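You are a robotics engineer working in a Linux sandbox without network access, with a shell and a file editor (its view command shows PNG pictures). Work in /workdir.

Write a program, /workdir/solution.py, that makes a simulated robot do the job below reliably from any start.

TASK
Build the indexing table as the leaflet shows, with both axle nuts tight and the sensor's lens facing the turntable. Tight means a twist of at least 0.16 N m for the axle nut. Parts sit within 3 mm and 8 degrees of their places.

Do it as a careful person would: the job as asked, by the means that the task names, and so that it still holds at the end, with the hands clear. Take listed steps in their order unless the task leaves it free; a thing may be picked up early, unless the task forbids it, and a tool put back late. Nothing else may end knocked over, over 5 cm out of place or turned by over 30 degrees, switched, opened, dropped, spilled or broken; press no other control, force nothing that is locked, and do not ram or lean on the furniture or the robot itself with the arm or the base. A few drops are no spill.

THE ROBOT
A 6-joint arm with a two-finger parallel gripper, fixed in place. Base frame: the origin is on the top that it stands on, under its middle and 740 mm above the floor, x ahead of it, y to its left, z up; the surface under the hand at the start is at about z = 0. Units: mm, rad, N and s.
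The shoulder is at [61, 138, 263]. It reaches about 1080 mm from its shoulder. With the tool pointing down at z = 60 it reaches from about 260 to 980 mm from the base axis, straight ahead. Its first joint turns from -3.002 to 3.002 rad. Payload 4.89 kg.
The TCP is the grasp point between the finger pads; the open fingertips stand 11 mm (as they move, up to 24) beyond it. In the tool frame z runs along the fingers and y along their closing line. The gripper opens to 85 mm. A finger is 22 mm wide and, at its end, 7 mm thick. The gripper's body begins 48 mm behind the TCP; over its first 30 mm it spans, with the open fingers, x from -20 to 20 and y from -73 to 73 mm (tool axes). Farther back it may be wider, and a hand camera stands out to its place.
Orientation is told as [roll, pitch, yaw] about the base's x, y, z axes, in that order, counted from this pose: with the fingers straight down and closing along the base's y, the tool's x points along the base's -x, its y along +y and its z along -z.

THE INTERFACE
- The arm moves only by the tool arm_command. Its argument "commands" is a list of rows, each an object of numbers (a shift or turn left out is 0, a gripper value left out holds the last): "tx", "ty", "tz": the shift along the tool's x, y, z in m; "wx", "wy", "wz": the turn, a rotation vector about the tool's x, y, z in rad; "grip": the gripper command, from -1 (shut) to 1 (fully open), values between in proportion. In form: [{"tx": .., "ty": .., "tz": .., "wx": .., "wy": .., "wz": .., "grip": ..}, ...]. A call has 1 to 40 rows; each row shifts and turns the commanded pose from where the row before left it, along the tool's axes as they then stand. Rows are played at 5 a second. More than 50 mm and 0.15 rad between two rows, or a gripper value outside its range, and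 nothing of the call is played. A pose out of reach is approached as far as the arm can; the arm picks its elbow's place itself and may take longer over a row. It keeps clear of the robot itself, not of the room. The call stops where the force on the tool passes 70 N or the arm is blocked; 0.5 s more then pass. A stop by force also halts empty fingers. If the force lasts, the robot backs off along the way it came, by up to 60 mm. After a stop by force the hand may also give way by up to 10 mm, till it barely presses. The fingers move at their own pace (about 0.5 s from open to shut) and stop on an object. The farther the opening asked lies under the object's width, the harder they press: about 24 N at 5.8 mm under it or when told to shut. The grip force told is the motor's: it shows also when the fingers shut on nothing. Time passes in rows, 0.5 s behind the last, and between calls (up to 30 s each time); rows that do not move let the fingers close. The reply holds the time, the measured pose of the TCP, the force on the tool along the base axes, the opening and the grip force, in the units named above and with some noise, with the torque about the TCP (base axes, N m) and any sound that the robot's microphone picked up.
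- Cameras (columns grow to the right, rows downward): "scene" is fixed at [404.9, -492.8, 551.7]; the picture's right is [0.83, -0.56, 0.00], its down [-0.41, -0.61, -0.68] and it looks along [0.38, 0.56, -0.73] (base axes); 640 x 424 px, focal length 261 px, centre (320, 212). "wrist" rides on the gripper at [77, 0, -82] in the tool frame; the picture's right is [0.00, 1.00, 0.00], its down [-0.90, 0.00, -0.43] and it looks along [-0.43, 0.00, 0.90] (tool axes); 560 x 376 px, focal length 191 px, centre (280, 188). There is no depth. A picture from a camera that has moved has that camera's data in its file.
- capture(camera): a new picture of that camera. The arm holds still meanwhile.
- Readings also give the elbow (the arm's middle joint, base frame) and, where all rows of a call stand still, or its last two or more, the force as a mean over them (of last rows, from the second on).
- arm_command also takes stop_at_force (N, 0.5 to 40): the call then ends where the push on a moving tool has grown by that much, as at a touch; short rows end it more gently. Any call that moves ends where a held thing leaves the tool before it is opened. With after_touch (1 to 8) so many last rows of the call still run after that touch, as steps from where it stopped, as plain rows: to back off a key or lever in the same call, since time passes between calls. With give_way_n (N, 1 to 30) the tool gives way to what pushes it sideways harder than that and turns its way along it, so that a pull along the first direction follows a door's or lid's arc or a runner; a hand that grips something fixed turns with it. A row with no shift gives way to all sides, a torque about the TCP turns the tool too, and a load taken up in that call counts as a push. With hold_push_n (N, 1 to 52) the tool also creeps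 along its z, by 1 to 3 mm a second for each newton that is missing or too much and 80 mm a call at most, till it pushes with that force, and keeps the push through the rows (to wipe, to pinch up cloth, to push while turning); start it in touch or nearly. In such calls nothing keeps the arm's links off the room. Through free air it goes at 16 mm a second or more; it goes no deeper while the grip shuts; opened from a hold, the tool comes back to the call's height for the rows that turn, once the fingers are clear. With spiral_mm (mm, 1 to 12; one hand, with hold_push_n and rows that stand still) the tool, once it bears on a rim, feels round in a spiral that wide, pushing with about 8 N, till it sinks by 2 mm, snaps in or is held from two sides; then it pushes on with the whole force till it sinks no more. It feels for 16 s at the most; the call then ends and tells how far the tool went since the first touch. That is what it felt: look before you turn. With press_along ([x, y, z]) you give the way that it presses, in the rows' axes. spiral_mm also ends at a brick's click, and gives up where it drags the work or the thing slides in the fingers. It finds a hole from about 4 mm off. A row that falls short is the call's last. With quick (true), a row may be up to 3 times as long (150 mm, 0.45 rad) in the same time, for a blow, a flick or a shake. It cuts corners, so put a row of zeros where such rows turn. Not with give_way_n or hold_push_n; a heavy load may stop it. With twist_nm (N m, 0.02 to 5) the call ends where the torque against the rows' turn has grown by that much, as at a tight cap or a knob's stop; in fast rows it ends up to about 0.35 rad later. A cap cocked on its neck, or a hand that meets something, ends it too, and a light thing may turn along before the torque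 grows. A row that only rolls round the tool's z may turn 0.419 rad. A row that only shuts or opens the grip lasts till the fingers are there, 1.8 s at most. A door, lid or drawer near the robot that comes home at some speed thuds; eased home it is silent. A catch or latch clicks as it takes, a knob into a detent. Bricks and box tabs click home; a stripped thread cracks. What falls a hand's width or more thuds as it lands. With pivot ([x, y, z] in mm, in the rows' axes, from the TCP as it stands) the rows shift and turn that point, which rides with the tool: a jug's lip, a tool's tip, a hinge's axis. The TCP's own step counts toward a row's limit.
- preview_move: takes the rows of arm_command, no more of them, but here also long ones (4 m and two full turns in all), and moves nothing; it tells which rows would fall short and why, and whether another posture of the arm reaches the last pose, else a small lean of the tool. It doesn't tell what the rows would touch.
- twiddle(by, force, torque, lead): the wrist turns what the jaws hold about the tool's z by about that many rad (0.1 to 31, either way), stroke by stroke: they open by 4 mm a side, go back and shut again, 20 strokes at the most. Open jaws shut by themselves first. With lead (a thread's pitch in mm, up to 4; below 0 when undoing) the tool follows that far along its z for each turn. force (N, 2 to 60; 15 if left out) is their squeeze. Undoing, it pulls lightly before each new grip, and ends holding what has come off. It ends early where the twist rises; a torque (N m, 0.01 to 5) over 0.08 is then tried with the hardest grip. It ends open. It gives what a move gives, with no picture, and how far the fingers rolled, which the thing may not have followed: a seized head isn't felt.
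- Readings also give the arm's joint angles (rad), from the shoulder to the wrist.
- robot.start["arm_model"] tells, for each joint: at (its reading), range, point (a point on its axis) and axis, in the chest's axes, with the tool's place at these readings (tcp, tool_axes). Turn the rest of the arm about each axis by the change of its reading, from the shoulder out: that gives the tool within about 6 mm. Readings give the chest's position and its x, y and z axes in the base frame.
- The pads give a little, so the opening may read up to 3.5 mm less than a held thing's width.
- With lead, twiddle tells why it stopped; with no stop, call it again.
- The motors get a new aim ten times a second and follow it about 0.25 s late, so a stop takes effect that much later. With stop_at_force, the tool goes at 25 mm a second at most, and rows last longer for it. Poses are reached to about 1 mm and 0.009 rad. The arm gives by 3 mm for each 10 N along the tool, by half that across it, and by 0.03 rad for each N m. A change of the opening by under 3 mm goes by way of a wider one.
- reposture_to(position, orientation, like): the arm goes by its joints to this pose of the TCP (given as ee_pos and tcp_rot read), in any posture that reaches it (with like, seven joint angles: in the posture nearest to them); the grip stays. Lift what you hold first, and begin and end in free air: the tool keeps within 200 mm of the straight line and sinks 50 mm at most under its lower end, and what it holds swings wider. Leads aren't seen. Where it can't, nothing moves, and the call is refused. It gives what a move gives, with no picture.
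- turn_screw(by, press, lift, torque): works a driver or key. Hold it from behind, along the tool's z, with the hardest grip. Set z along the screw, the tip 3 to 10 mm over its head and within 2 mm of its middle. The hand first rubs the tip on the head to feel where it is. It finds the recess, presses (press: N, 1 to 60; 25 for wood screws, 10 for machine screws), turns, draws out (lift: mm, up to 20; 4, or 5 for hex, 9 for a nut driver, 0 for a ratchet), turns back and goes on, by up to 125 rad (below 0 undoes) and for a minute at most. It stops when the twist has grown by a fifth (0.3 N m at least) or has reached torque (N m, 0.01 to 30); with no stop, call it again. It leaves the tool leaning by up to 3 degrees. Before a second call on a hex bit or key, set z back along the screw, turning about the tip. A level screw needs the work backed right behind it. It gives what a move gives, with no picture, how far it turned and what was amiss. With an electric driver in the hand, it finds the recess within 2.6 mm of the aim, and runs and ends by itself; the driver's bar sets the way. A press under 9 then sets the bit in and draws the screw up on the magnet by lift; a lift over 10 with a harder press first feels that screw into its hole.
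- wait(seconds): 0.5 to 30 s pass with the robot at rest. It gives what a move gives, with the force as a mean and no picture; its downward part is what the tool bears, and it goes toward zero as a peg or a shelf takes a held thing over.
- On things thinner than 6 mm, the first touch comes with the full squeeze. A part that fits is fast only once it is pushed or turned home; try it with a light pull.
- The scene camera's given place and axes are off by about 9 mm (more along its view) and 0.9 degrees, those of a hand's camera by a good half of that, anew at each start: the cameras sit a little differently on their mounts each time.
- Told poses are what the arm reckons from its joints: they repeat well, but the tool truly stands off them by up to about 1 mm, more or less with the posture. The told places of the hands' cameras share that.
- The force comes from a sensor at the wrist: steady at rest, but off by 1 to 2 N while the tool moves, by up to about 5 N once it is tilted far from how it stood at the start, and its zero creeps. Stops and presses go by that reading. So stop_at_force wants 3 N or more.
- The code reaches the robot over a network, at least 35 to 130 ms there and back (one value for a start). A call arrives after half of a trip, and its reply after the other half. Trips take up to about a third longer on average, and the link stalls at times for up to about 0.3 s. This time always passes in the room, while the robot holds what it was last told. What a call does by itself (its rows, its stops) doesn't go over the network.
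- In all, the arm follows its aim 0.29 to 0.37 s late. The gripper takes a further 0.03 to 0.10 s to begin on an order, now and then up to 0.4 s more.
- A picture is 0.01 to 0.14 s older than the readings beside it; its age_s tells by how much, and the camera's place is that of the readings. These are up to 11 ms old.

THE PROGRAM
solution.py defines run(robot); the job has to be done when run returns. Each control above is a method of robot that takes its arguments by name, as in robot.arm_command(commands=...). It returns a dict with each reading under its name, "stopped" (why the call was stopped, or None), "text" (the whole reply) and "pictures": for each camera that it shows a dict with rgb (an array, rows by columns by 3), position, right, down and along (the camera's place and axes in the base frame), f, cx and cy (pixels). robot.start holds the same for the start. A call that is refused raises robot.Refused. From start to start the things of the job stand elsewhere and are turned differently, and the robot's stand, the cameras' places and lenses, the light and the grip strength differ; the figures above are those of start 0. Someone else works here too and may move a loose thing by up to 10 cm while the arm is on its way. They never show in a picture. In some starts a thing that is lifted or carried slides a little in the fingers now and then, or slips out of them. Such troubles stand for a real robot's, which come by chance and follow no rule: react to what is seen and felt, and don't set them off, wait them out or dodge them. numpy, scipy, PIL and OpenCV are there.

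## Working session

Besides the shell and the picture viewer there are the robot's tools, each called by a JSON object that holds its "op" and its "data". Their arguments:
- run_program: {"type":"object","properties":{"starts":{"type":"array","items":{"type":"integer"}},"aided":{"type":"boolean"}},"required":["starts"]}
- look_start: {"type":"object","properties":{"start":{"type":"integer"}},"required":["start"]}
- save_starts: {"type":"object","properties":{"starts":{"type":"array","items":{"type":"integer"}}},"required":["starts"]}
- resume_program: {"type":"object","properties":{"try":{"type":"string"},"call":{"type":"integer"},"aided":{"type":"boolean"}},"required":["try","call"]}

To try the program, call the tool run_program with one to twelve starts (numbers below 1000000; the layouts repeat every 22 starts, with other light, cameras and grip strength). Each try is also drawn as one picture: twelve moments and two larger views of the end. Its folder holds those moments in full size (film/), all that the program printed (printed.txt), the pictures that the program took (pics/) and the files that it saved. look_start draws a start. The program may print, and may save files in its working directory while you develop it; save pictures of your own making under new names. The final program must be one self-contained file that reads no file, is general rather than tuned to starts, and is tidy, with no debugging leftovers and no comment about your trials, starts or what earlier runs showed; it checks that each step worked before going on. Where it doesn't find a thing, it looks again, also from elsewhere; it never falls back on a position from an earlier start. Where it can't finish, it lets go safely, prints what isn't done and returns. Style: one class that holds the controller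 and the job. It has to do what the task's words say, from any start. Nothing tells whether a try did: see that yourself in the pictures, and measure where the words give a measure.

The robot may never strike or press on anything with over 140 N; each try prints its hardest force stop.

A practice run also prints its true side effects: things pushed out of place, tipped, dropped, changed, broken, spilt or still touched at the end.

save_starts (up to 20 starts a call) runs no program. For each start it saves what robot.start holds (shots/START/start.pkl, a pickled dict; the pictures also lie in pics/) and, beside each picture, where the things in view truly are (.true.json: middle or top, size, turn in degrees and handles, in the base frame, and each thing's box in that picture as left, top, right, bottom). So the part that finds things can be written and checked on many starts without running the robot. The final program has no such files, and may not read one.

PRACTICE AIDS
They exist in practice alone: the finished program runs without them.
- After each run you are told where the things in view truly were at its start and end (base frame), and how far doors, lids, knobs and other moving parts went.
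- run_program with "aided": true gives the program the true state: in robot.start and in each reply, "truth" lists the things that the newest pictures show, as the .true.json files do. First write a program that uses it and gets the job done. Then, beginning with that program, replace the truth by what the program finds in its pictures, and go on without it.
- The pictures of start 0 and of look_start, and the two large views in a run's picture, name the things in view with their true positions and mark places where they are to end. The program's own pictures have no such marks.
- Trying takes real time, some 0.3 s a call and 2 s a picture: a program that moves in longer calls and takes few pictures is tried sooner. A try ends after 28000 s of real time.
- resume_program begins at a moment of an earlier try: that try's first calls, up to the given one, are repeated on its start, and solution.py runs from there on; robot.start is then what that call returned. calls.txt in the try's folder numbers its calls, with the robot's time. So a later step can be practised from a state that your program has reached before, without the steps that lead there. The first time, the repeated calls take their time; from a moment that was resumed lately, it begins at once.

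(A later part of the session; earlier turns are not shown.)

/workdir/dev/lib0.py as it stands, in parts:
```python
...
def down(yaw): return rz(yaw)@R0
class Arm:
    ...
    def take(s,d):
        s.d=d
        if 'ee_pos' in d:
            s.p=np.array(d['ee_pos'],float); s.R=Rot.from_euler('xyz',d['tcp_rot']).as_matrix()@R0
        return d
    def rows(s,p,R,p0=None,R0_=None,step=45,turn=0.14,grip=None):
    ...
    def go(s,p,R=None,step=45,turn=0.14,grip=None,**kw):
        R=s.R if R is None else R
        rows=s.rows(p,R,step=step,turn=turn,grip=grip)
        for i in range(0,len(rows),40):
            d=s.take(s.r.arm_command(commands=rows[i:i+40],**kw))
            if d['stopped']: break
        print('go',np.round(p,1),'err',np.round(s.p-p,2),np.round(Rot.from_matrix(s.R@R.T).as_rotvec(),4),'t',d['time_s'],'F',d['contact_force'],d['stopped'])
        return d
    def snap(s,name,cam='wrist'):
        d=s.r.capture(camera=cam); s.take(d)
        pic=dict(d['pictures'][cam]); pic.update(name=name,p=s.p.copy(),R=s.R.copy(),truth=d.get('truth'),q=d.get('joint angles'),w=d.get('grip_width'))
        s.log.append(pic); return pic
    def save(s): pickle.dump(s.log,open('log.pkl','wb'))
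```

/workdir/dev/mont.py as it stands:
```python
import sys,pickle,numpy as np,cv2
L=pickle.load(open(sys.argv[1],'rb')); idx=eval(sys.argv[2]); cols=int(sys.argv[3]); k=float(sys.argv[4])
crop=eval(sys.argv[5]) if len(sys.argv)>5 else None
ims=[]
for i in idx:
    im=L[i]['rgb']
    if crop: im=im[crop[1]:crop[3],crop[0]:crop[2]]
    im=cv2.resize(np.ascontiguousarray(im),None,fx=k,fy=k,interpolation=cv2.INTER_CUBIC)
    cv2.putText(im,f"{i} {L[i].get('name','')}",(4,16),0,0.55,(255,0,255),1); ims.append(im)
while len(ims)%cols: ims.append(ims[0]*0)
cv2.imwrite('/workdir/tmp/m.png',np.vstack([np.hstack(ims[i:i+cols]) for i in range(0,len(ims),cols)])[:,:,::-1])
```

View /workdir/tmp/a.png

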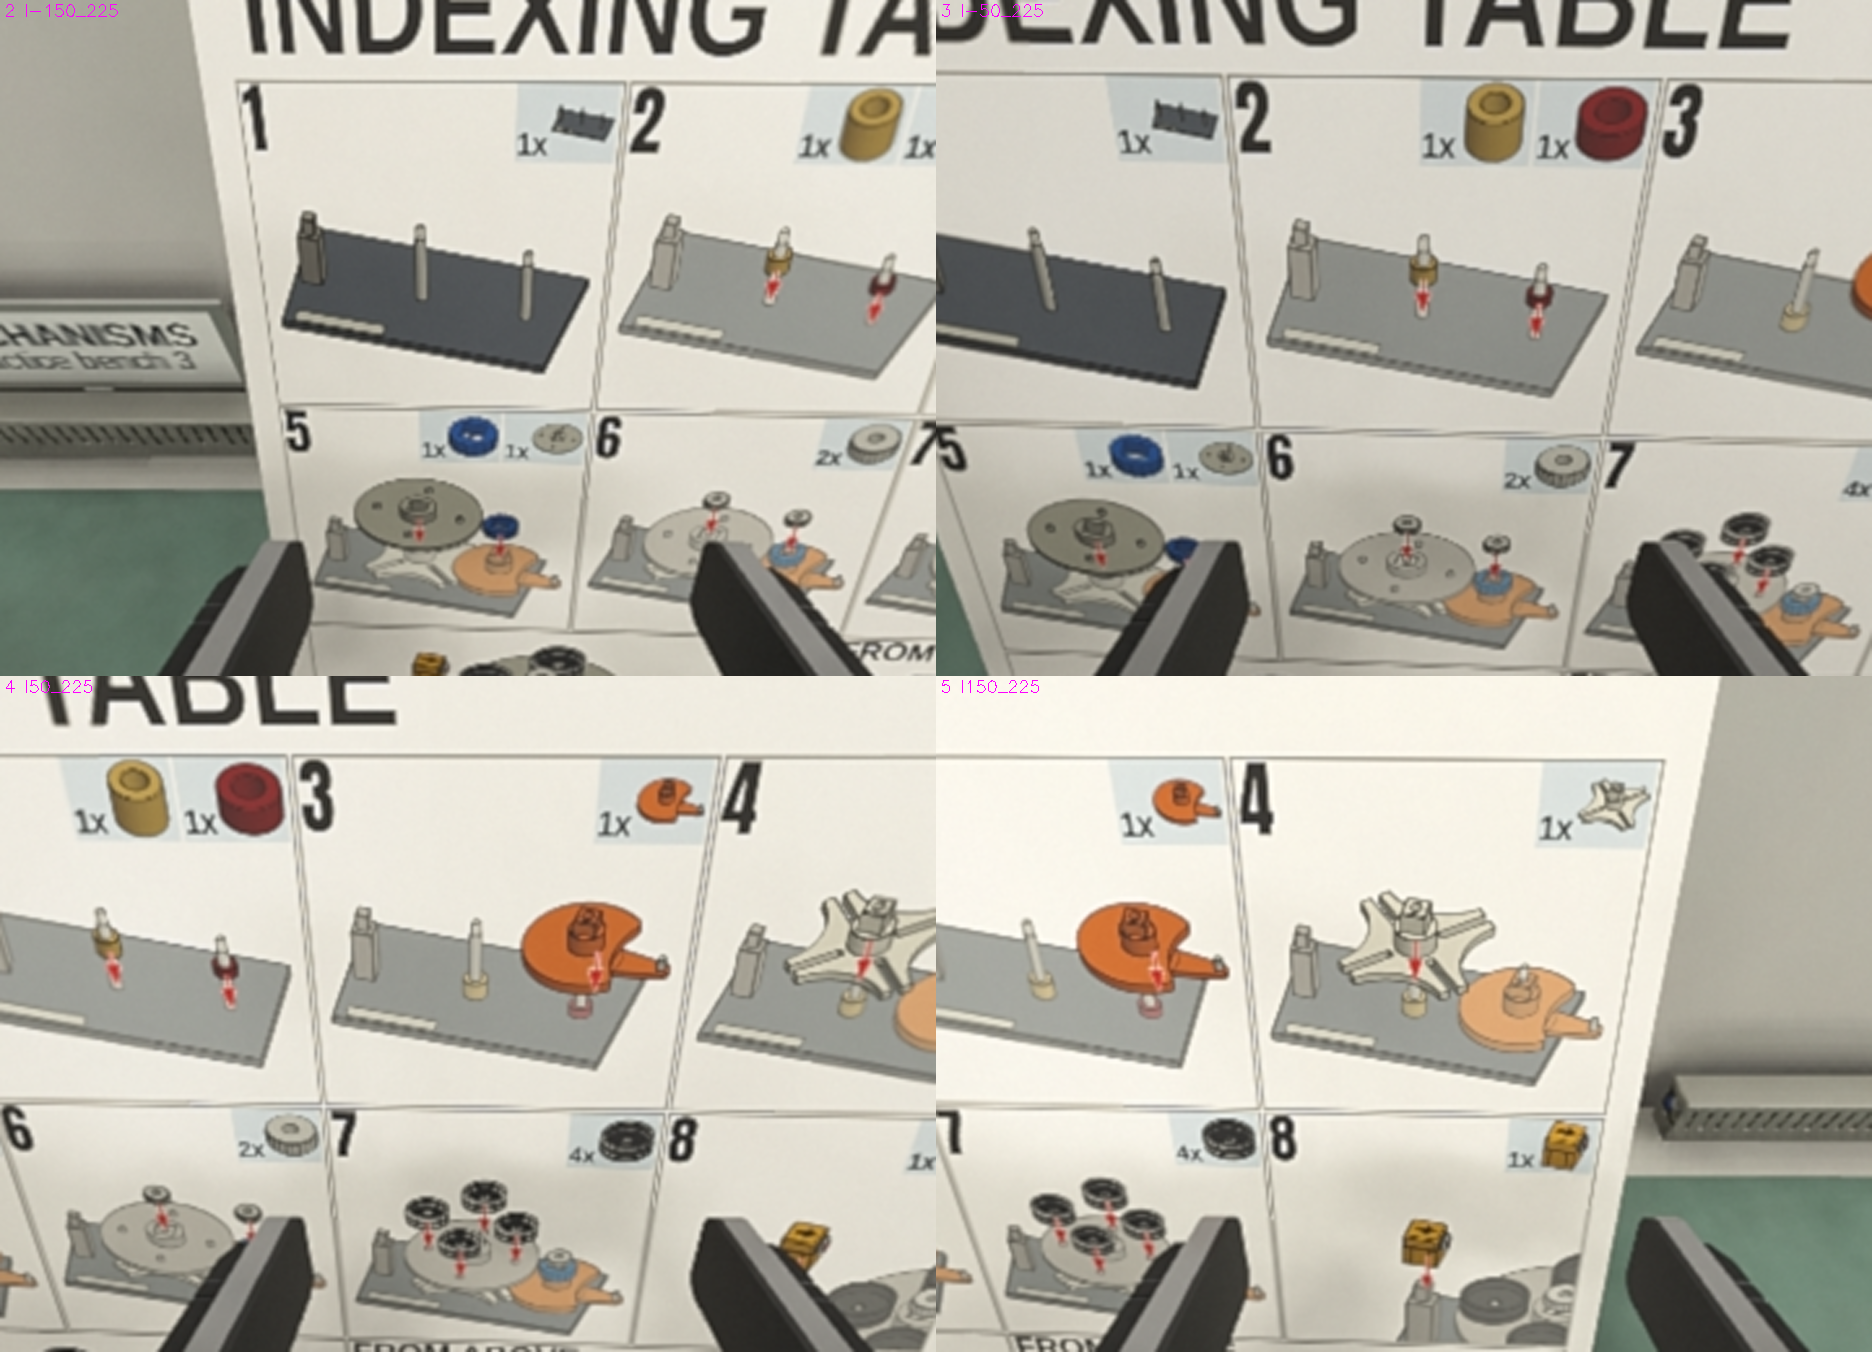

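View /workdir/tmp/b.png

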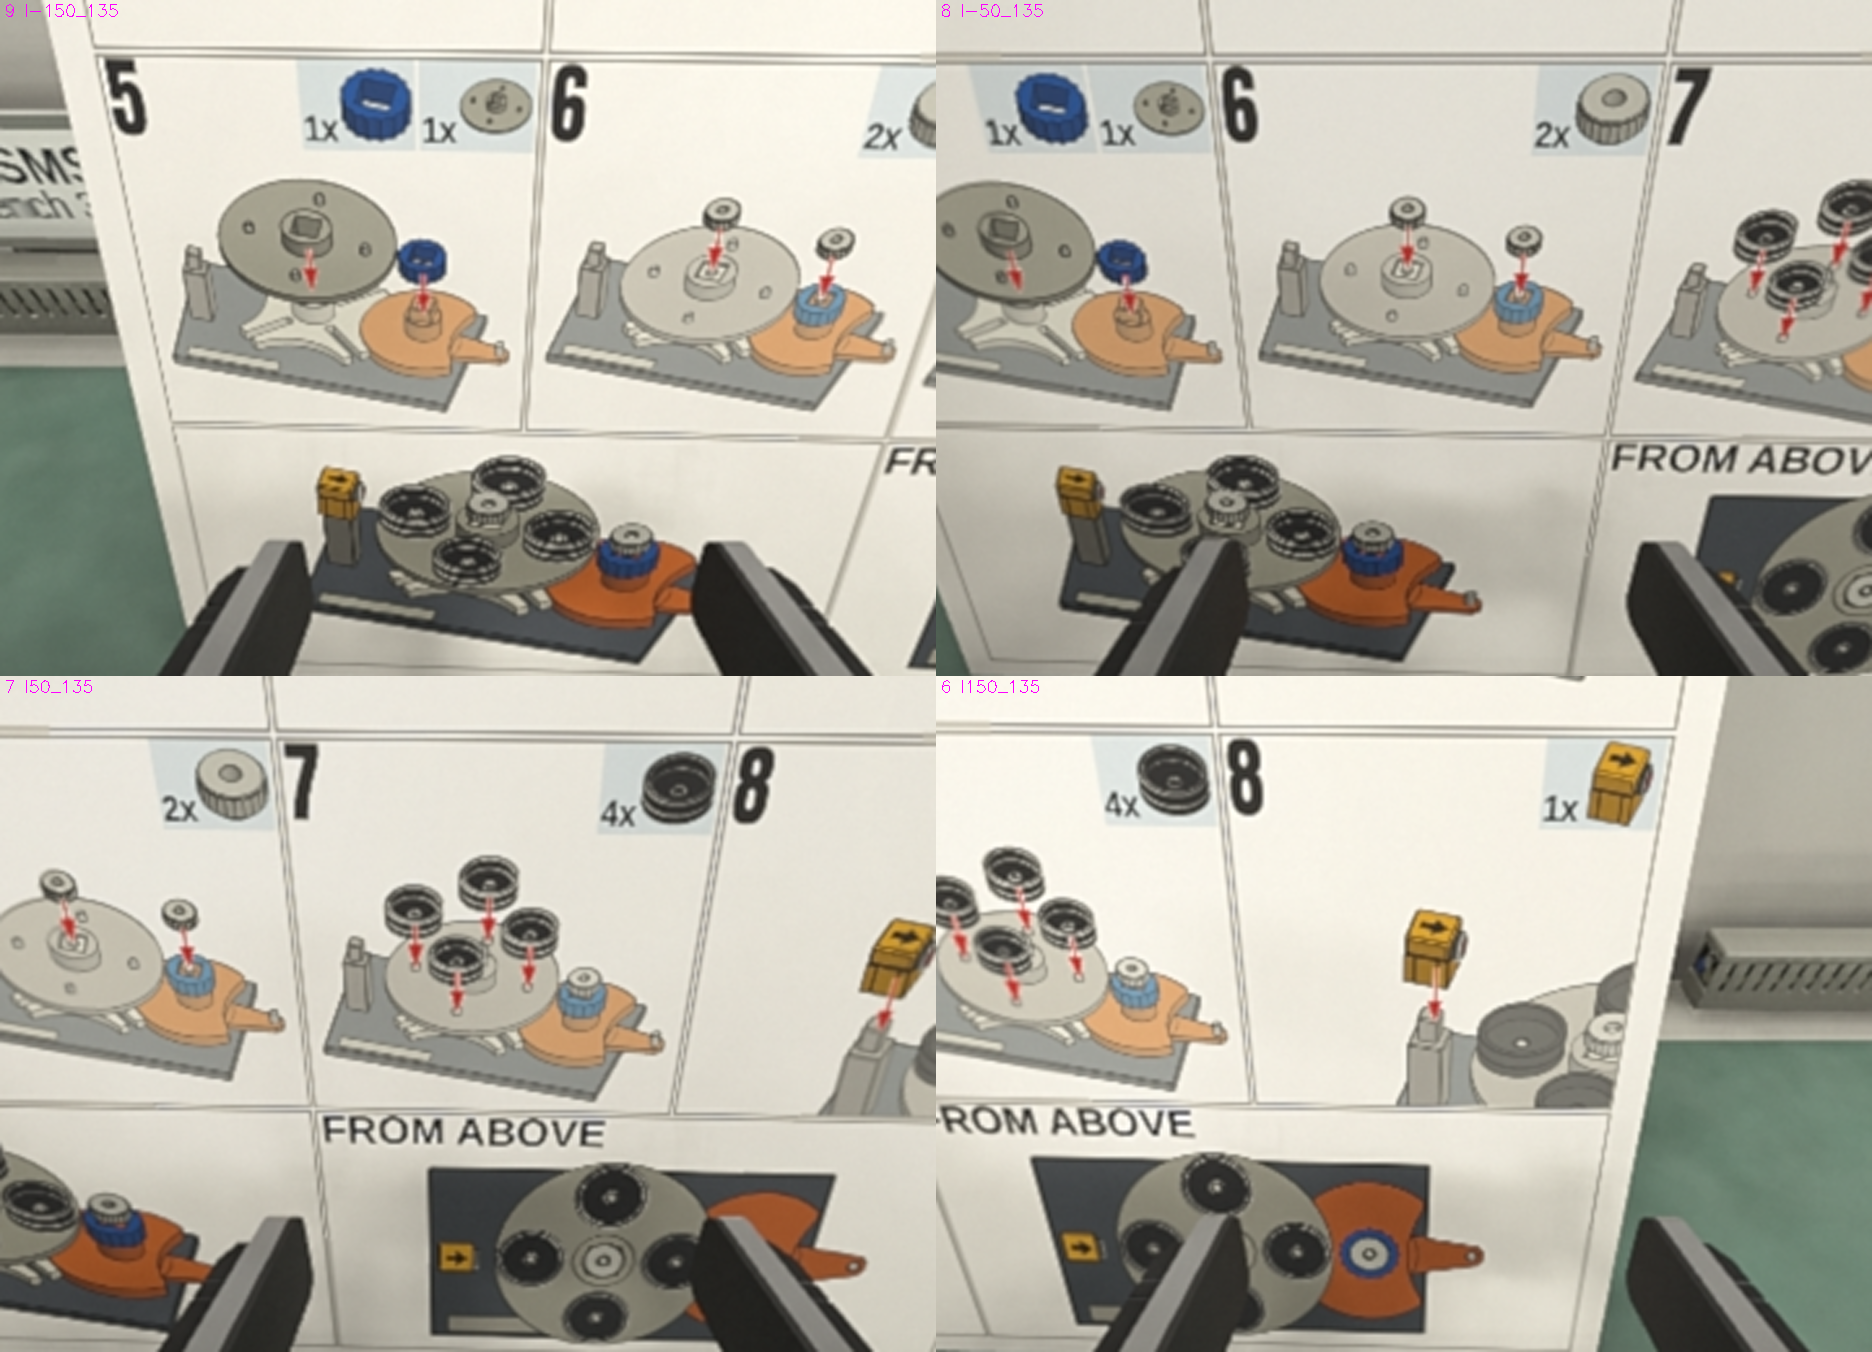

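View /workdir/tmp/m.png

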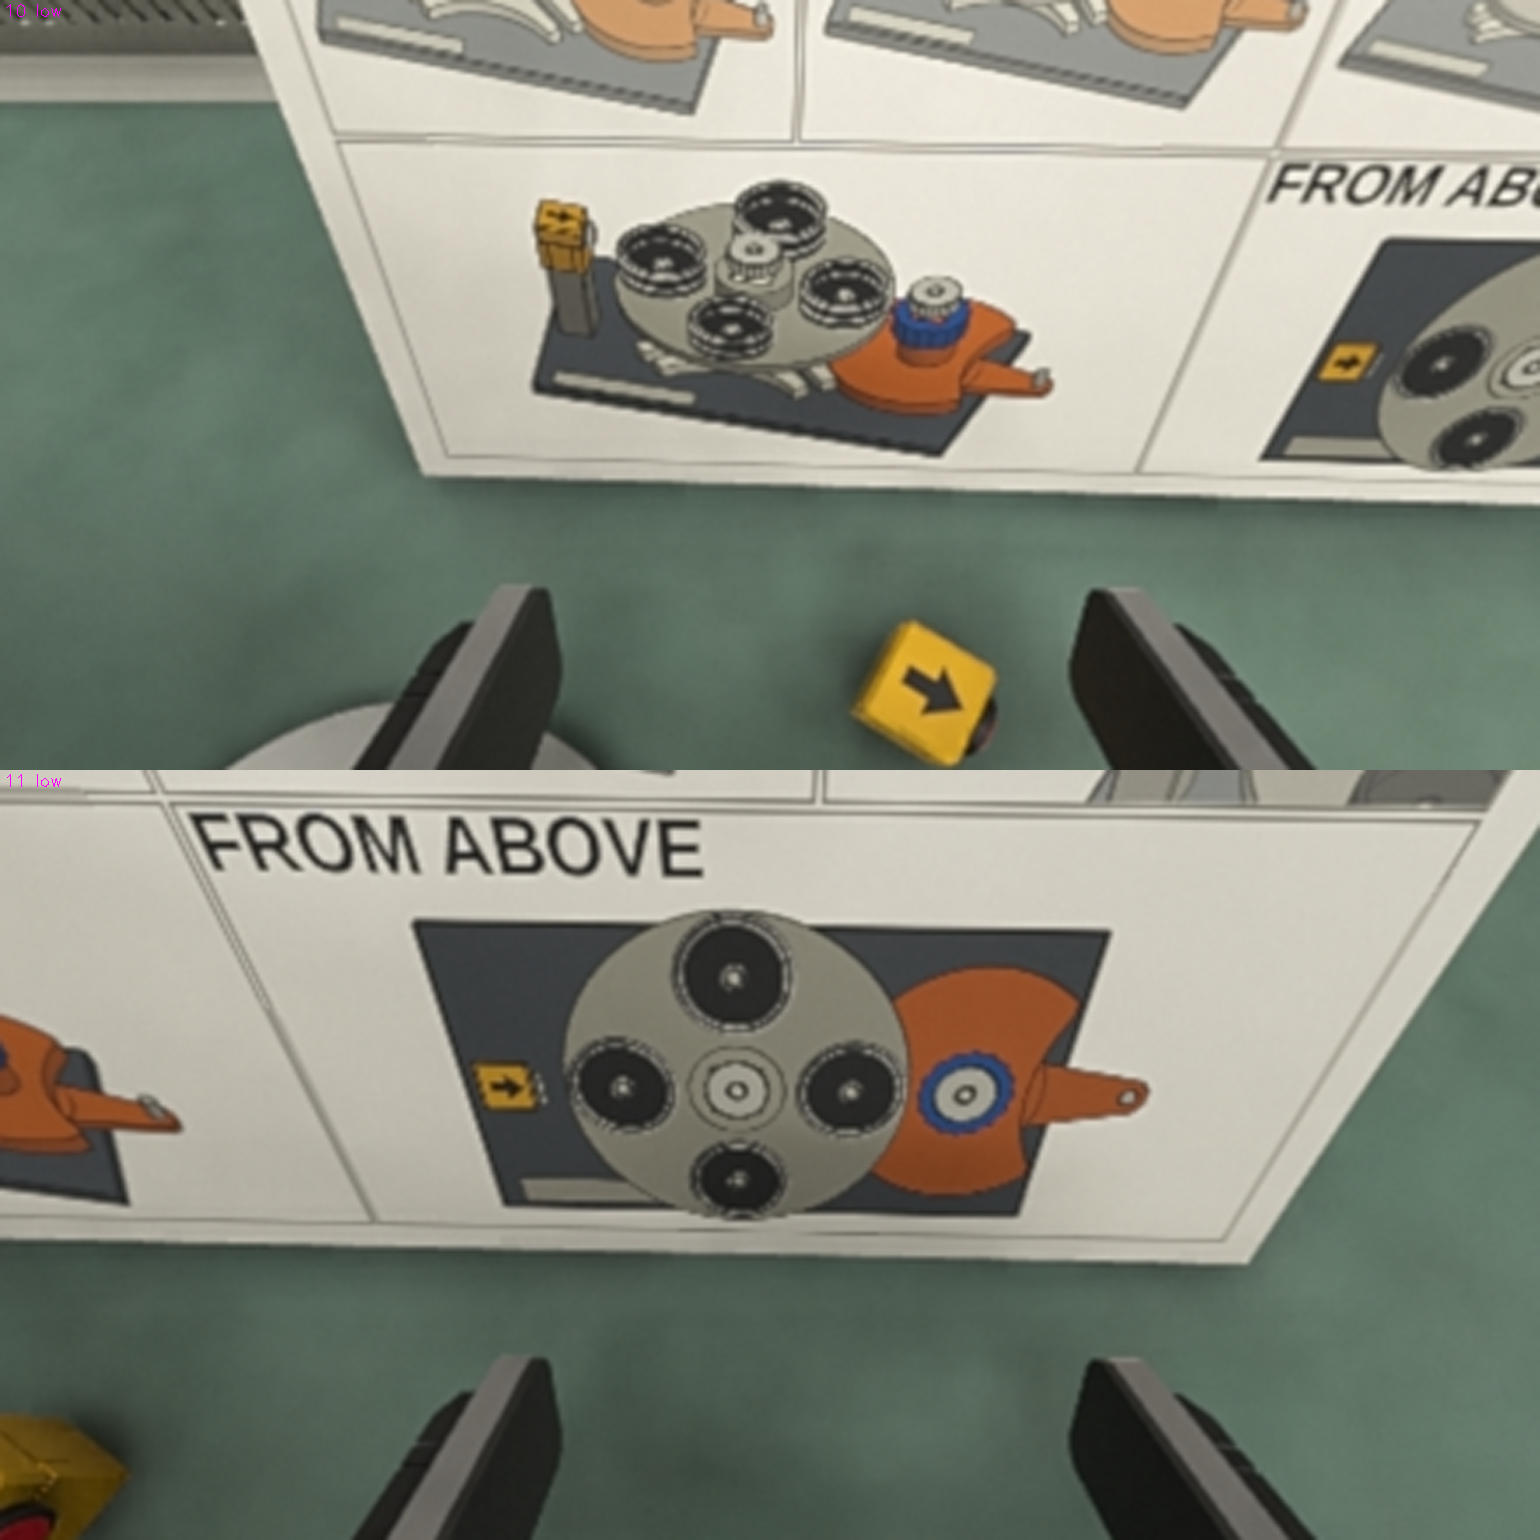

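```bash
cd /workdir; cat dev/lib0.py > solution.py; cat >> solution.py <<'E'
def run(robot):
    a=Arm(robot)
    a.go([500,50,200],down(0))
    def raw(rows,**k):
        d=a.take(robot.arm_command(commands=rows,**k)); print(rows[0],len(rows),d['ee_pos'],d['tcp_rot'],d['time_s'],d['grip_width'])
    for i in range(3): raw([{'tx':0}])
    for i in range(5): raw([{'tx':0.0002}])
    for i in range(5): raw([{'tx':-0.0002}])
    for i in range(3): raw([{'ty':0.001}])
    for i in range(3): raw([{'wx':0.002}])
    for i in range(3): raw([{'wx':-0.002}])
    for i in range(3):
        raw([{'tz':0.03}]); raw([{'tz':-0.03}])
    for i in range(3):
        raw([{'ty':0.03}]); raw([{'ty':-0.03}])
    def look(name,x,y,z,yaw,back=45):
        R=down(yaw); a.go(np.array([x,y,z])-R[:,0]*back,R); a.snap(name)
    for yaw in (0,-1.2,-2.4,1.2,2.4):
        look('base',495,74,150,yaw,20)
    look('base',495,74,220,0,40)
    look('post',385,72,115,0,50)
    look('post',385,72,115,1.57,30)
    look('ax1',495,74,115,1.57,20)
    look('ax2',580,74,115,1.57,20)
    for n,x,y,h in (('long',654,-58,17),('nut',686,14,14),('short',752,1,10),('drive',790,101,47),('hand',896,-47,14),('nest',752,-103,16),('nut',641,-152,14),('star',207,-80,46),('turn',234,122,20),('sensor',364,198,28)):
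        a.go([a.p[0],a.p[1],140]); look(n,x,y,140,0,60)
        look(n,x,y,max(h+20,45),0,70)
        look(n,x,y,max(h+20,45),1.57,20)
    a.go([a.p[0],a.p[1],160]); a.go([500,0,200],down(1.57))
    R=Rot.from_euler('x',np.radians(55)).as_matrix()@down(np.pi/2)
    a.go([500,0,220],R)
    for x in (400,495,580,790):
        a.go(np.array([x,-10,110])-R@[77,0,-82],R); a.snap('side')
    a.go([500,50,330],down(0))
    for g in (1,0.5,0,-0.3,-0.5,-1):
        raw([{'grip':g}]); a.snap('grip%g'%g)
    a.save()
E
```

```text
(no output)
```

{"op": "run_program", "data": {"starts": [0], "aided": true}}

```text
start 0: the program ran to its end; ended at 102 s after 149 calls; force stops 0; side effects: none; picture: runs/004_start0/film.png
truly, at the start (base frame, mm): indexer base middle [495.0, 74.0, 45.0], turned 1.0 degrees; short spacer middle [752.0, 1.0, 5.0], turned 55.0 degrees; long spacer middle [654.0, -58.0, 9.0], turned 27.0 degrees; drive wheel middle [802.0, 101.0, 24.0], turned -4.0 degrees; star wheel middle [207.0, -80.0, 23.0], turned 26.0 degrees; turntable middle [234.0, 122.0, 10.0], turned 17.0 degrees; hand wheel middle [896.0, -47.0, 7.0], turned 68.0 degrees; workpiece nest middle [448.0, -105.0, 8.0], turned -10.0 degrees; workpiece nest middle [333.0, -53.0, 8.0], turned -176.0 degrees; workpiece nest middle [752.0, -103.0, 8.0], turned -170.0 degrees; workpiece nest middle [526.0, -99.0, 8.0], turned -159.0 degrees; optical sensor middle [364.0, 198.0, 14.0], turned -31.0 degrees; axle nut middle [641.0, -152.0, 7.0], turned 38.0 degrees; axle nut middle [686.0, 14.0, 7.0], turned -105.0 degrees; leaflet middle [432.0, 352.0, 133.0], turned -1.0 degrees
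truly, at the end (base frame, mm): indexer base middle [495.0, 74.0, 45.0], turned 1.0 degrees; short spacer middle [752.0, 1.0, 5.0], turned 55.0 degrees; long spacer middle [654.0, -58.0, 9.0], turned 27.0 degrees; drive wheel middle [802.0, 101.0, 24.0], turned -4.0 degrees; star wheel middle [207.0, -80.0, 23.0], turned 26.0 degrees; turntable middle [234.0, 122.0, 10.0], turned 17.0 degrees; hand wheel middle [896.0, -47.0, 7.0], turned 68.0 degrees; workpiece nest middle [448.0, -105.0, 8.0], turned -10.0 degrees; workpiece nest middle [333.0, -53.0, 8.0], turned -176.0 degrees; workpiece nest middle [752.0, -103.0, 8.0], turned -170.0 degrees; workpiece nest middle [526.0, -99.0, 8.0], turned -159.0 degrees; optical sensor middle [364.0, 198.0, 14.0], turned -31.0 degrees; axle nut middle [641.0, -152.0, 7.0], turned 38.0 degrees; axle nut middle [686.0, 14.0, 7.0], turned -105.0 degrees; leaflet middle [432.0, 352.0, 133.0], turned -1.0 degrees
 t 74.6 F [-0.7, 0.6, 0.3] None
go [504.4  36.  140. ] err [ 0.1  0.2 -0.1] [-0.0004 -0.002   0.    ] t 75.7 F [-0.8, 0.9, 0.1] None
go [267. -80. 140.] err [236.8 115.4   0. ] [-0.0133 -0.1105  2.9531] t 76.6 F [-0.2, 0.4, 0.2] None
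go [277. -80.  66.] err [226.3 114.5  74.1] [-0.0133 -0.1105  2.9531] t 77.6 F [-0.1, 0.4, 0.5] None
go [207. -60.  66.] err [291.88  91.6   73.1 ] [ 0.0496 -0.0643  1.3674] t 78.7 F [0.0, 0.2, 0.1] None
go [498.9  31.6 140. ] err [ 0.  -0.1  0.1] [0. 0. 0.] t 79.7 F [0.2, 0.4, 0.0] None
go [294. 122. 140.] err [ 2.042e+02 -9.150e+01  1.000e-01] [-0.0199 -0.1226  2.9358] t 80.5 F [0.0, 0.4, 0.5] None
go [304. 122.  45.] err [192.9 -92.   94.2] [-0.0204 -0.1222  2.9268] t 81.6 F [0.1, -0.1, 0.5] None
go [234. 142.  45.] err [ 260.98 -113.     94.2 ] [ 0.0528 -0.0741  1.3584] t 82.6 F [0.2, 0.4, 0.3] None
go [495.  29. 140.] err [-0.7  0.7 -1. ] [0. 0. 0.] t 83.6 F [-0.2, 0.1, -0.1] None
go [424. 198. 140.] err [  69.7 -169.3   -1. ] [-0.0153 -0.1372  2.917 ] t 84.6 F [-0.4, 0.6, 0.2] None
go [434. 198.  48.] err [  59.7 -169.4   90.9] [-0.0153 -0.1372  2.917 ] t 85.6 F [0.1, 0.5, 0.1] None
go [364. 218.  48.] err [ 128.18 -189.3    91.  ] [ 0.0634 -0.0793  1.3489] t 86.6 F [0.2, 0.4, 0.0] None
go [492.2  28.7 160. ] err [-0.2 -0.2 -0.5] [-0.0004 -0.002   0.    ] t 87.6 F [0.1, 0.3, -0.6] None
go [500   0 200] err [ -7.6  27.  -40.3] [ 0.063  -0.0795  1.3399] t 88.5 F [-0.2, 0.3, -0.2] None
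go [500   0 220] err [ -8.6  25.2 -59.5] [-0.7272 -0.7052  1.1718] t 89.4 F [-0.7, 0.6, 0.5] None
go [400.  101.3 126. ] err [ 90.1  -76.34  34.66] [-0.7183 -0.7077  1.1593] t 90.3 F [-0.1, 0.2, 0.3] None
go [495.  101.3 126. ] err [ -4.9  -76.34  34.56] [-0.6987 -0.7029  1.1467] t 91.3 F [0.0, -0.3, -0.1] None
go [580.  101.3 126. ] err [-89.8  -76.74  33.26] [-0.6913 -0.7017  1.1456] t 92.3 F [-0.9, -0.1, 0.0] None
go [790.  101.3 126. ] err [-298.    -78.04   33.36] [-0.6833 -0.7017  1.133 ] t 93.4 F [-0.7, -0.2, -0.1] None
go [500  50 330] err [  -8.   -26.6 -170.6] [ 0.0361 -0.221   2.8647] t 94.4 F [-0.5, 0.0, 0.2] None
{'grip': 1} 1 [492.0, 23.4, 159.4] [-0.148, -0.045, 2.876] 95.3 85.2
{'grip': 0.5} 1 [492.7, 22.8, 160.2] [-0.148, -0.045, 2.876] 96.5 63.9
{'grip': 0} 1 [492.7, 22.8, 160.1] [-0.148, -0.045, 2.876] 97.7 43.2
{'grip': -0.3} 1 [492.7, 22.8, 160.1] [-0.148, -0.045, 2.876] 99.0 30.0
{'grip': -0.5} 1 [492.7, 22.8, 160.1] [-0.148, -0.045, 2.876] 100.2 21.3
{'grip': -1} 1 [492.7, 22.8, 160.0] [-0.148, -0.045, 2.876] 101.4 0.0
```

```bash
cd /workdir; head -42 runs/004_start0/printed.txt; python3 -c "
import pickle
for p in pickle.load(open('runs/004_start0/log.pkl','rb'))[:6]: print(p['q'])"
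```

```text
go [500  50 200] err [-0.2  0.4  0.1] [ 0.001 -0.002 -0.002] t 1.3 F [-0.2, 0.6, 0.8] None
{'tx': 0} 1 [499.8, 50.3, 199.9] [0.0, 0.0, -0.002] 2.2 85.2
{'tx': 0} 1 [499.8, 50.3, 199.9] [0.0, 0.0, -0.002] 3.1 85.2
{'tx': 0} 1 [499.8, 50.3, 199.9] [0.0, 0.0, -0.002] 4.0 85.2
{'tx': 0.0002} 1 [499.8, 50.3, 199.9] [0.0, 0.0, -0.002] 4.9 85.2
{'tx': 0.0002} 1 [499.8, 50.3, 199.9] [0.0, 0.0, -0.002] 5.8 85.2
{'tx': 0.0002} 1 [499.8, 50.3, 199.9] [0.0, 0.0, -0.002] 6.7 85.2
{'tx': 0.0002} 1 [498.3, 50.0, 199.8] [0.0, 0.0, -0.002] 7.6 85.2
{'tx': 0.0002} 1 [498.4, 50.1, 199.9] [0.0, 0.0, -0.002] 8.5 85.2
{'tx': -0.0002} 1 [498.4, 50.1, 199.9] [0.0, 0.0, -0.002] 9.4 85.2
{'tx': -0.0002} 1 [498.4, 50.1, 199.9] [0.0, 0.0, -0.002] 10.3 85.2
{'tx': -0.0002} 1 [499.9, 50.5, 199.7] [0.0, 0.0, -0.002] 11.2 85.2
{'tx': -0.0002} 1 [499.9, 50.4, 199.7] [0.0, 0.0, -0.002] 12.1 85.2
{'tx': -0.0002} 1 [499.9, 50.4, 199.7] [0.0, 0.0, -0.002] 13.0 85.2
{'ty': 0.001} 1 [499.9, 50.4, 199.7] [0.0, 0.0, -0.002] 13.9 85.2
{'ty': 0.001} 1 [499.4, 52.0, 199.8] [0.0, 0.0, -0.002] 14.8 85.2
{'ty': 0.001} 1 [500.0, 52.7, 199.7] [0.0, 0.0, -0.002] 15.7 85.2
{'wx': 0.002} 1 [500.0, 52.7, 199.7] [0.0, 0.0, -0.002] 16.6 85.2
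{'wx': 0.002} 1 [500.0, 52.7, 199.7] [0.0, 0.0, -0.002] 17.6 85.2
{'wx': 0.002} 1 [500.0, 52.7, 199.7] [0.0, 0.0, -0.002] 18.5 85.2
{'wx': -0.002} 1 [500.0, 52.7, 199.7] [0.0, 0.0, -0.002] 19.4 85.2
{'wx': -0.002} 1 [500.0, 52.7, 199.7] [0.0, 0.0, -0.002] 20.3 85.2
{'wx': -0.002} 1 [500.0, 52.7, 199.7] [0.0, 0.0, -0.002] 21.2 85.2
{'tz': 0.03} 1 [499.6, 53.2, 169.9] [0.0, 0.002, -0.002] 22.1 85.2
{'tz': -0.03} 1 [499.7, 53.0, 200.6] [0.0, -0.002, -0.003] 23.0 85.2
{'tz': 0.03} 1 [499.9, 53.0, 170.3] [0.0, 0.002, -0.002] 23.9 85.2
{'tz': -0.03} 1 [499.6, 53.1, 200.2] [0.0, -0.002, -0.003] 24.8 85.2
{'tz': 0.03} 1 [499.6, 53.3, 169.8] [0.0, 0.002, -0.002] 25.7 85.2
{'tz': -0.03} 1 [500.0, 52.9, 200.2] [0.0, -0.002, -0.003] 26.6 85.2
{'ty': 0.03} 1 [499.8, 82.9, 199.9] [-0.004, 0.0, -0.003] 27.5 85.2
{'ty': -0.03} 1 [499.6, 52.9, 199.9] [0.002, 0.0, -0.002] 28.4 85.2
{'ty': 0.03} 1 [500.0, 83.2, 199.9] [-0.004, 0.0, -0.004] 29.4 85.2
{'ty': -0.03} 1 [499.6, 53.7, 199.9] [0.001, 0.0, -0.002] 30.3 85.2
{'ty': 0.03} 1 [499.4, 83.6, 199.9] [-0.003, 0.0, -0.003] 31.2 85.2
{'ty': -0.03} 1 [499.6, 53.6, 200.0] [0.001, 0.0, -0.002] 32.1 85.2
go [515.  74. 150.] err [-0.2 -0.6  0. ] [-0.002  0.002 -0.002] t 33.2 F [-0.3, 0.1, 1.0] None
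go [502.2  55.4 150. ] err [ 0.25  0.04 -0.4 ] [ 0.0026 -0.0011  0.003 ] t 35.8 F [0.0, 0.5, 0.5] None
go [480.3  60.5 150. ] err [ 0.05  0.11 -0.4 ] [-0.0001 -0.0028 -0.003 ] t 38.4 F [0.1, 0.4, 0.3] None
go [502.2  92.6 150. ] err [-14.65 -23.64  -0.2 ] [-0.0019  0.0029  1.868 ] t 40.7 F [-0.5, 0.5, 0.2] None
go [480.3  87.5 150. ] err [  6.85 -19.21  -0.2 ] [-0.0028  0.0012  0.668 ] t 41.7 F [-0.4, 0.2, 0.4] None
go [535.  74. 220.] err [-48.6  -6.5 -70.2] [-0.008  -0.0073  3.059 ] t 42.7 F [-0.3, 0.2, -0.1] None
go [435.  72. 115.] err [51.8 -6.1 34.6] [-0.008  -0.0073  3.059 ] t 43.7 F [-0.3, 0.2, 0.1] None
None
None
None
None
None
None
```

```bash
cd /workdir; cat dev/lib0.py > solution.py; cat >> solution.py <<'E'
def run(robot):
    a=Arm(robot)
    a.go([500,50,200],down(0))
    def raw(rows,**k):
        d=a.take(robot.arm_command(commands=rows,**k)); print(rows[0],len(rows),d['ee_pos'],d['tcp_rot'],d['time_s'],d['grip_width'])
    def look(name,x,y,z,yaw,back=45,snap=True):
        R=down(yaw); a.go(np.array([x,y,z])-R[:,0]*back,R)
        if snap: a.snap(name)
    for yaw in (-1.2,-2.4,0,2.4,1.2):
        look('base',495,74,150,yaw,20)
    look('base',495,74,220,0,40)
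    look('post',385,72,115,0,70)
    look('post',385,72,115,1.57,10)
    look('ax1',495,74,115,1.57,10)
    look('ax2',580,74,115,1.57,70)
    for n,x,y,h in (('long',654,-58,17),('nut',686,14,14),('short',752,1,10),('drive',790,101,47),('hand',896,-47,14),('nest',752,-103,16),('nut',641,-152,14),('star',207,-80,46),('turn',234,122,20),('sensor',364,198,28)):
        a.go([a.p[0],a.p[1],140]); look(n,x,y,140,0,60)
        look(n,x,y,max(h+20,45),0,70)
        look(n,x,y,max(h+20,45),1.57 if n!='sensor' else 0,0)
    a.go([a.p[0],a.p[1],160]); a.go([500,0,200],down(1.57))
    R=Rot.from_euler('x',np.radians(55)).as_matrix()@down(np.pi/2)
    R=Rot.from_euler('x',np.radians(65)).as_matrix()@down(-np.pi/2)
    a.go([500,0,220],down(0)); a.go([500,0,220],R)
    for x in (400,495,580,790):
        a.go(np.array([x,20,60]),R); a.snap('side')
    a.go([700,0,200],R)
    a.go([500,50,330],down(0))
    for g in (1,0.5,0,-0.3,-0.5,-1):
        raw([{'grip':g}]); a.snap('grip%g'%g)
    a.save()
    print('\n'*3000)
E
```

```text
(no output)
```

{"op": "run_program", "data": {"starts": [0], "aided": true}}

```text
start 0: the program ran to its end; ended at 138 s after 117 calls; force stops 0; side effects: none; picture: runs/005_start0/film.png
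truly, at the start (base frame, mm): indexer base middle [495.0, 74.0, 45.0], turned 1.0 degrees; short spacer middle [752.0, 1.0, 5.0], turned 55.0 degrees; long spacer middle [654.0, -58.0, 9.0], turned 27.0 degrees; drive wheel middle [802.0, 101.0, 24.0], turned -4.0 degrees; star wheel middle [207.0, -80.0, 23.0], turned 26.0 degrees; turntable middle [234.0, 122.0, 10.0], turned 17.0 degrees; hand wheel middle [896.0, -47.0, 7.0], turned 68.0 degrees; workpiece nest middle [448.0, -105.0, 8.0], turned -10.0 degrees; workpiece nest middle [333.0, -53.0, 8.0], turned -176.0 degrees; workpiece nest middle [752.0, -103.0, 8.0], turned -170.0 degrees; workpiece nest middle [526.0, -99.0, 8.0], turned -159.0 degrees; optical sensor middle [364.0, 198.0, 14.0], turned -31.0 degrees; axle nut middle [641.0, -152.0, 7.0], turned 38.0 degrees; axle nut middle [686.0, 14.0, 7.0], turned -105.0 degrees; leaflet middle [432.0, 352.0, 133.0], turned -1.0 degrees
truly, at the end (base frame, mm): indexer base middle [495.0, 74.0, 45.0], turned 1.0 degrees; short spacer middle [752.0, 1.0, 5.0], turned 55.0 degrees; long spacer middle [654.0, -58.0, 9.0], turned 27.0 degrees; drive wheel middle [802.0, 101.0, 24.0], turned -4.0 degrees; star wheel middle [207.0, -80.0, 23.0], turned 26.0 degrees; turntable middle [234.0, 122.0, 10.0], turned 17.0 degrees; hand wheel middle [896.0, -47.0, 7.0], turned 68.0 degrees; workpiece nest middle [448.0, -105.0, 8.0], turned -10.0 degrees; workpiece nest middle [333.0, -53.0, 8.0], turned -176.0 degrees; workpiece nest middle [752.0, -103.0, 8.0], turned -170.0 degrees; workpiece nest middle [526.0, -99.0, 8.0], turned -159.0 degrees; optical sensor middle [364.0, 198.0, 14.0], turned -31.0 degrees; axle nut middle [641.0, -152.0, 7.0], turned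 38.0 degrees; axle nut middle [686.0, 14.0, 7.0], turned -105.0 degrees; leaflet middle [432.0, 352.0, 133.0], turned -1.0 degrees
```

```bash
cd /workdir; grep go runs/005_start0/printed.txt | cut -c1-75 | sed -n '38,56p'; python3 dev/mont.py runs/005_start0/log.pkl "[40,41,42,43]" 2 2.4 "(110,0,450,270)"; cp tmp/m.png tmp/a.png;  python3 dev/mont.py runs/005_start0/log.pkl "[6,9,11,14,20,23,26,32,35,38,39,42]" 4 1.8 "(150,10,410,250)"
```

```text
go [ 711. -152.   45.] err [-0.2  0.3 -0.6] [ 0.002  0.003 -0.   ] t 88.3 F
go [ 641. -152.   45.] err [-0.2 -0.5 -0.3] [ 0.    -0.003  0.008] t 91.5 F
go [ 640.8 -152.5  140. ] err [ 0.1 -0.2 -0.1] [-0.002 -0.002 -0.002] t 93.
go [267. -80. 140.] err [11.8 -2.2  2.5] [-0.0021  0.0049  0.051 ] t 96.1 F
go [277. -80.  66.] err [ 1.8 -2.2 76.7] [-0.0022  0.0089  0.052 ] t 97.1 F
go [207. -80.  66.] err [71.9 -2.  75.7] [-0.0072  0.0068 -1.509 ] t 98.1 F
go [278.9 -82.  140. ] err [0.  0.  1.8] [-0.0019 -0.0021  0.    ] t 99.1 F
go [294. 122. 140.] err [ -15.1 -204.     1.8] [-0.0022  0.0069  0.061 ] t 
go [304. 122.  45.] err [ -25.1 -204.    96.8] [-0.0022  0.0069  0.061 ] t 
go [234. 122.  45.] err [  44.9 -204.    96.8] [-0.0071  0.0037 -1.509 ] t 
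go [278.9 -82.  140. ] err [0.  0.  1.8] [0. 0. 0.] t 103.1 F [0.1, 0.1, 0.
go [424. 198. 140.] err [ 0.1 -0.7  0.9] [-0.004  0.    -0.002] t 105.5 F [
go [434. 198.  48.] err [0.2 0.7 0.6] [ 0.011 -0.    -0.002] t 106.9 F [-0.
go [364. 198.  48.] err [ 0.1  0.  -0.9] [-0.002 -0.005 -0.002] t 108.2 F [
go [364.1 198.  160. ] err [0.  0.2 0.3] [ 0.     0.002 -0.   ] t 109.8 F [
go [500   0 200] err [1.5 0.3 0.5] [0.002 0.005 0.001] t 112.9 F [-0.7, 0.4
go [500   0 220] err [ 0.   0.4 -0.7] [-0.005 -0.     0.003] t 116.0 F [-0.
go [500   0 220] err [ 0.3 -0.5  0.4] [ 0.0035 -0.     -0.0022] t 119.5 F [
go [400  20  60] err [-0.1 -0.1 -0.6] [ 0.0016 -0.0042 -0.0003] t 121.2 F [
```

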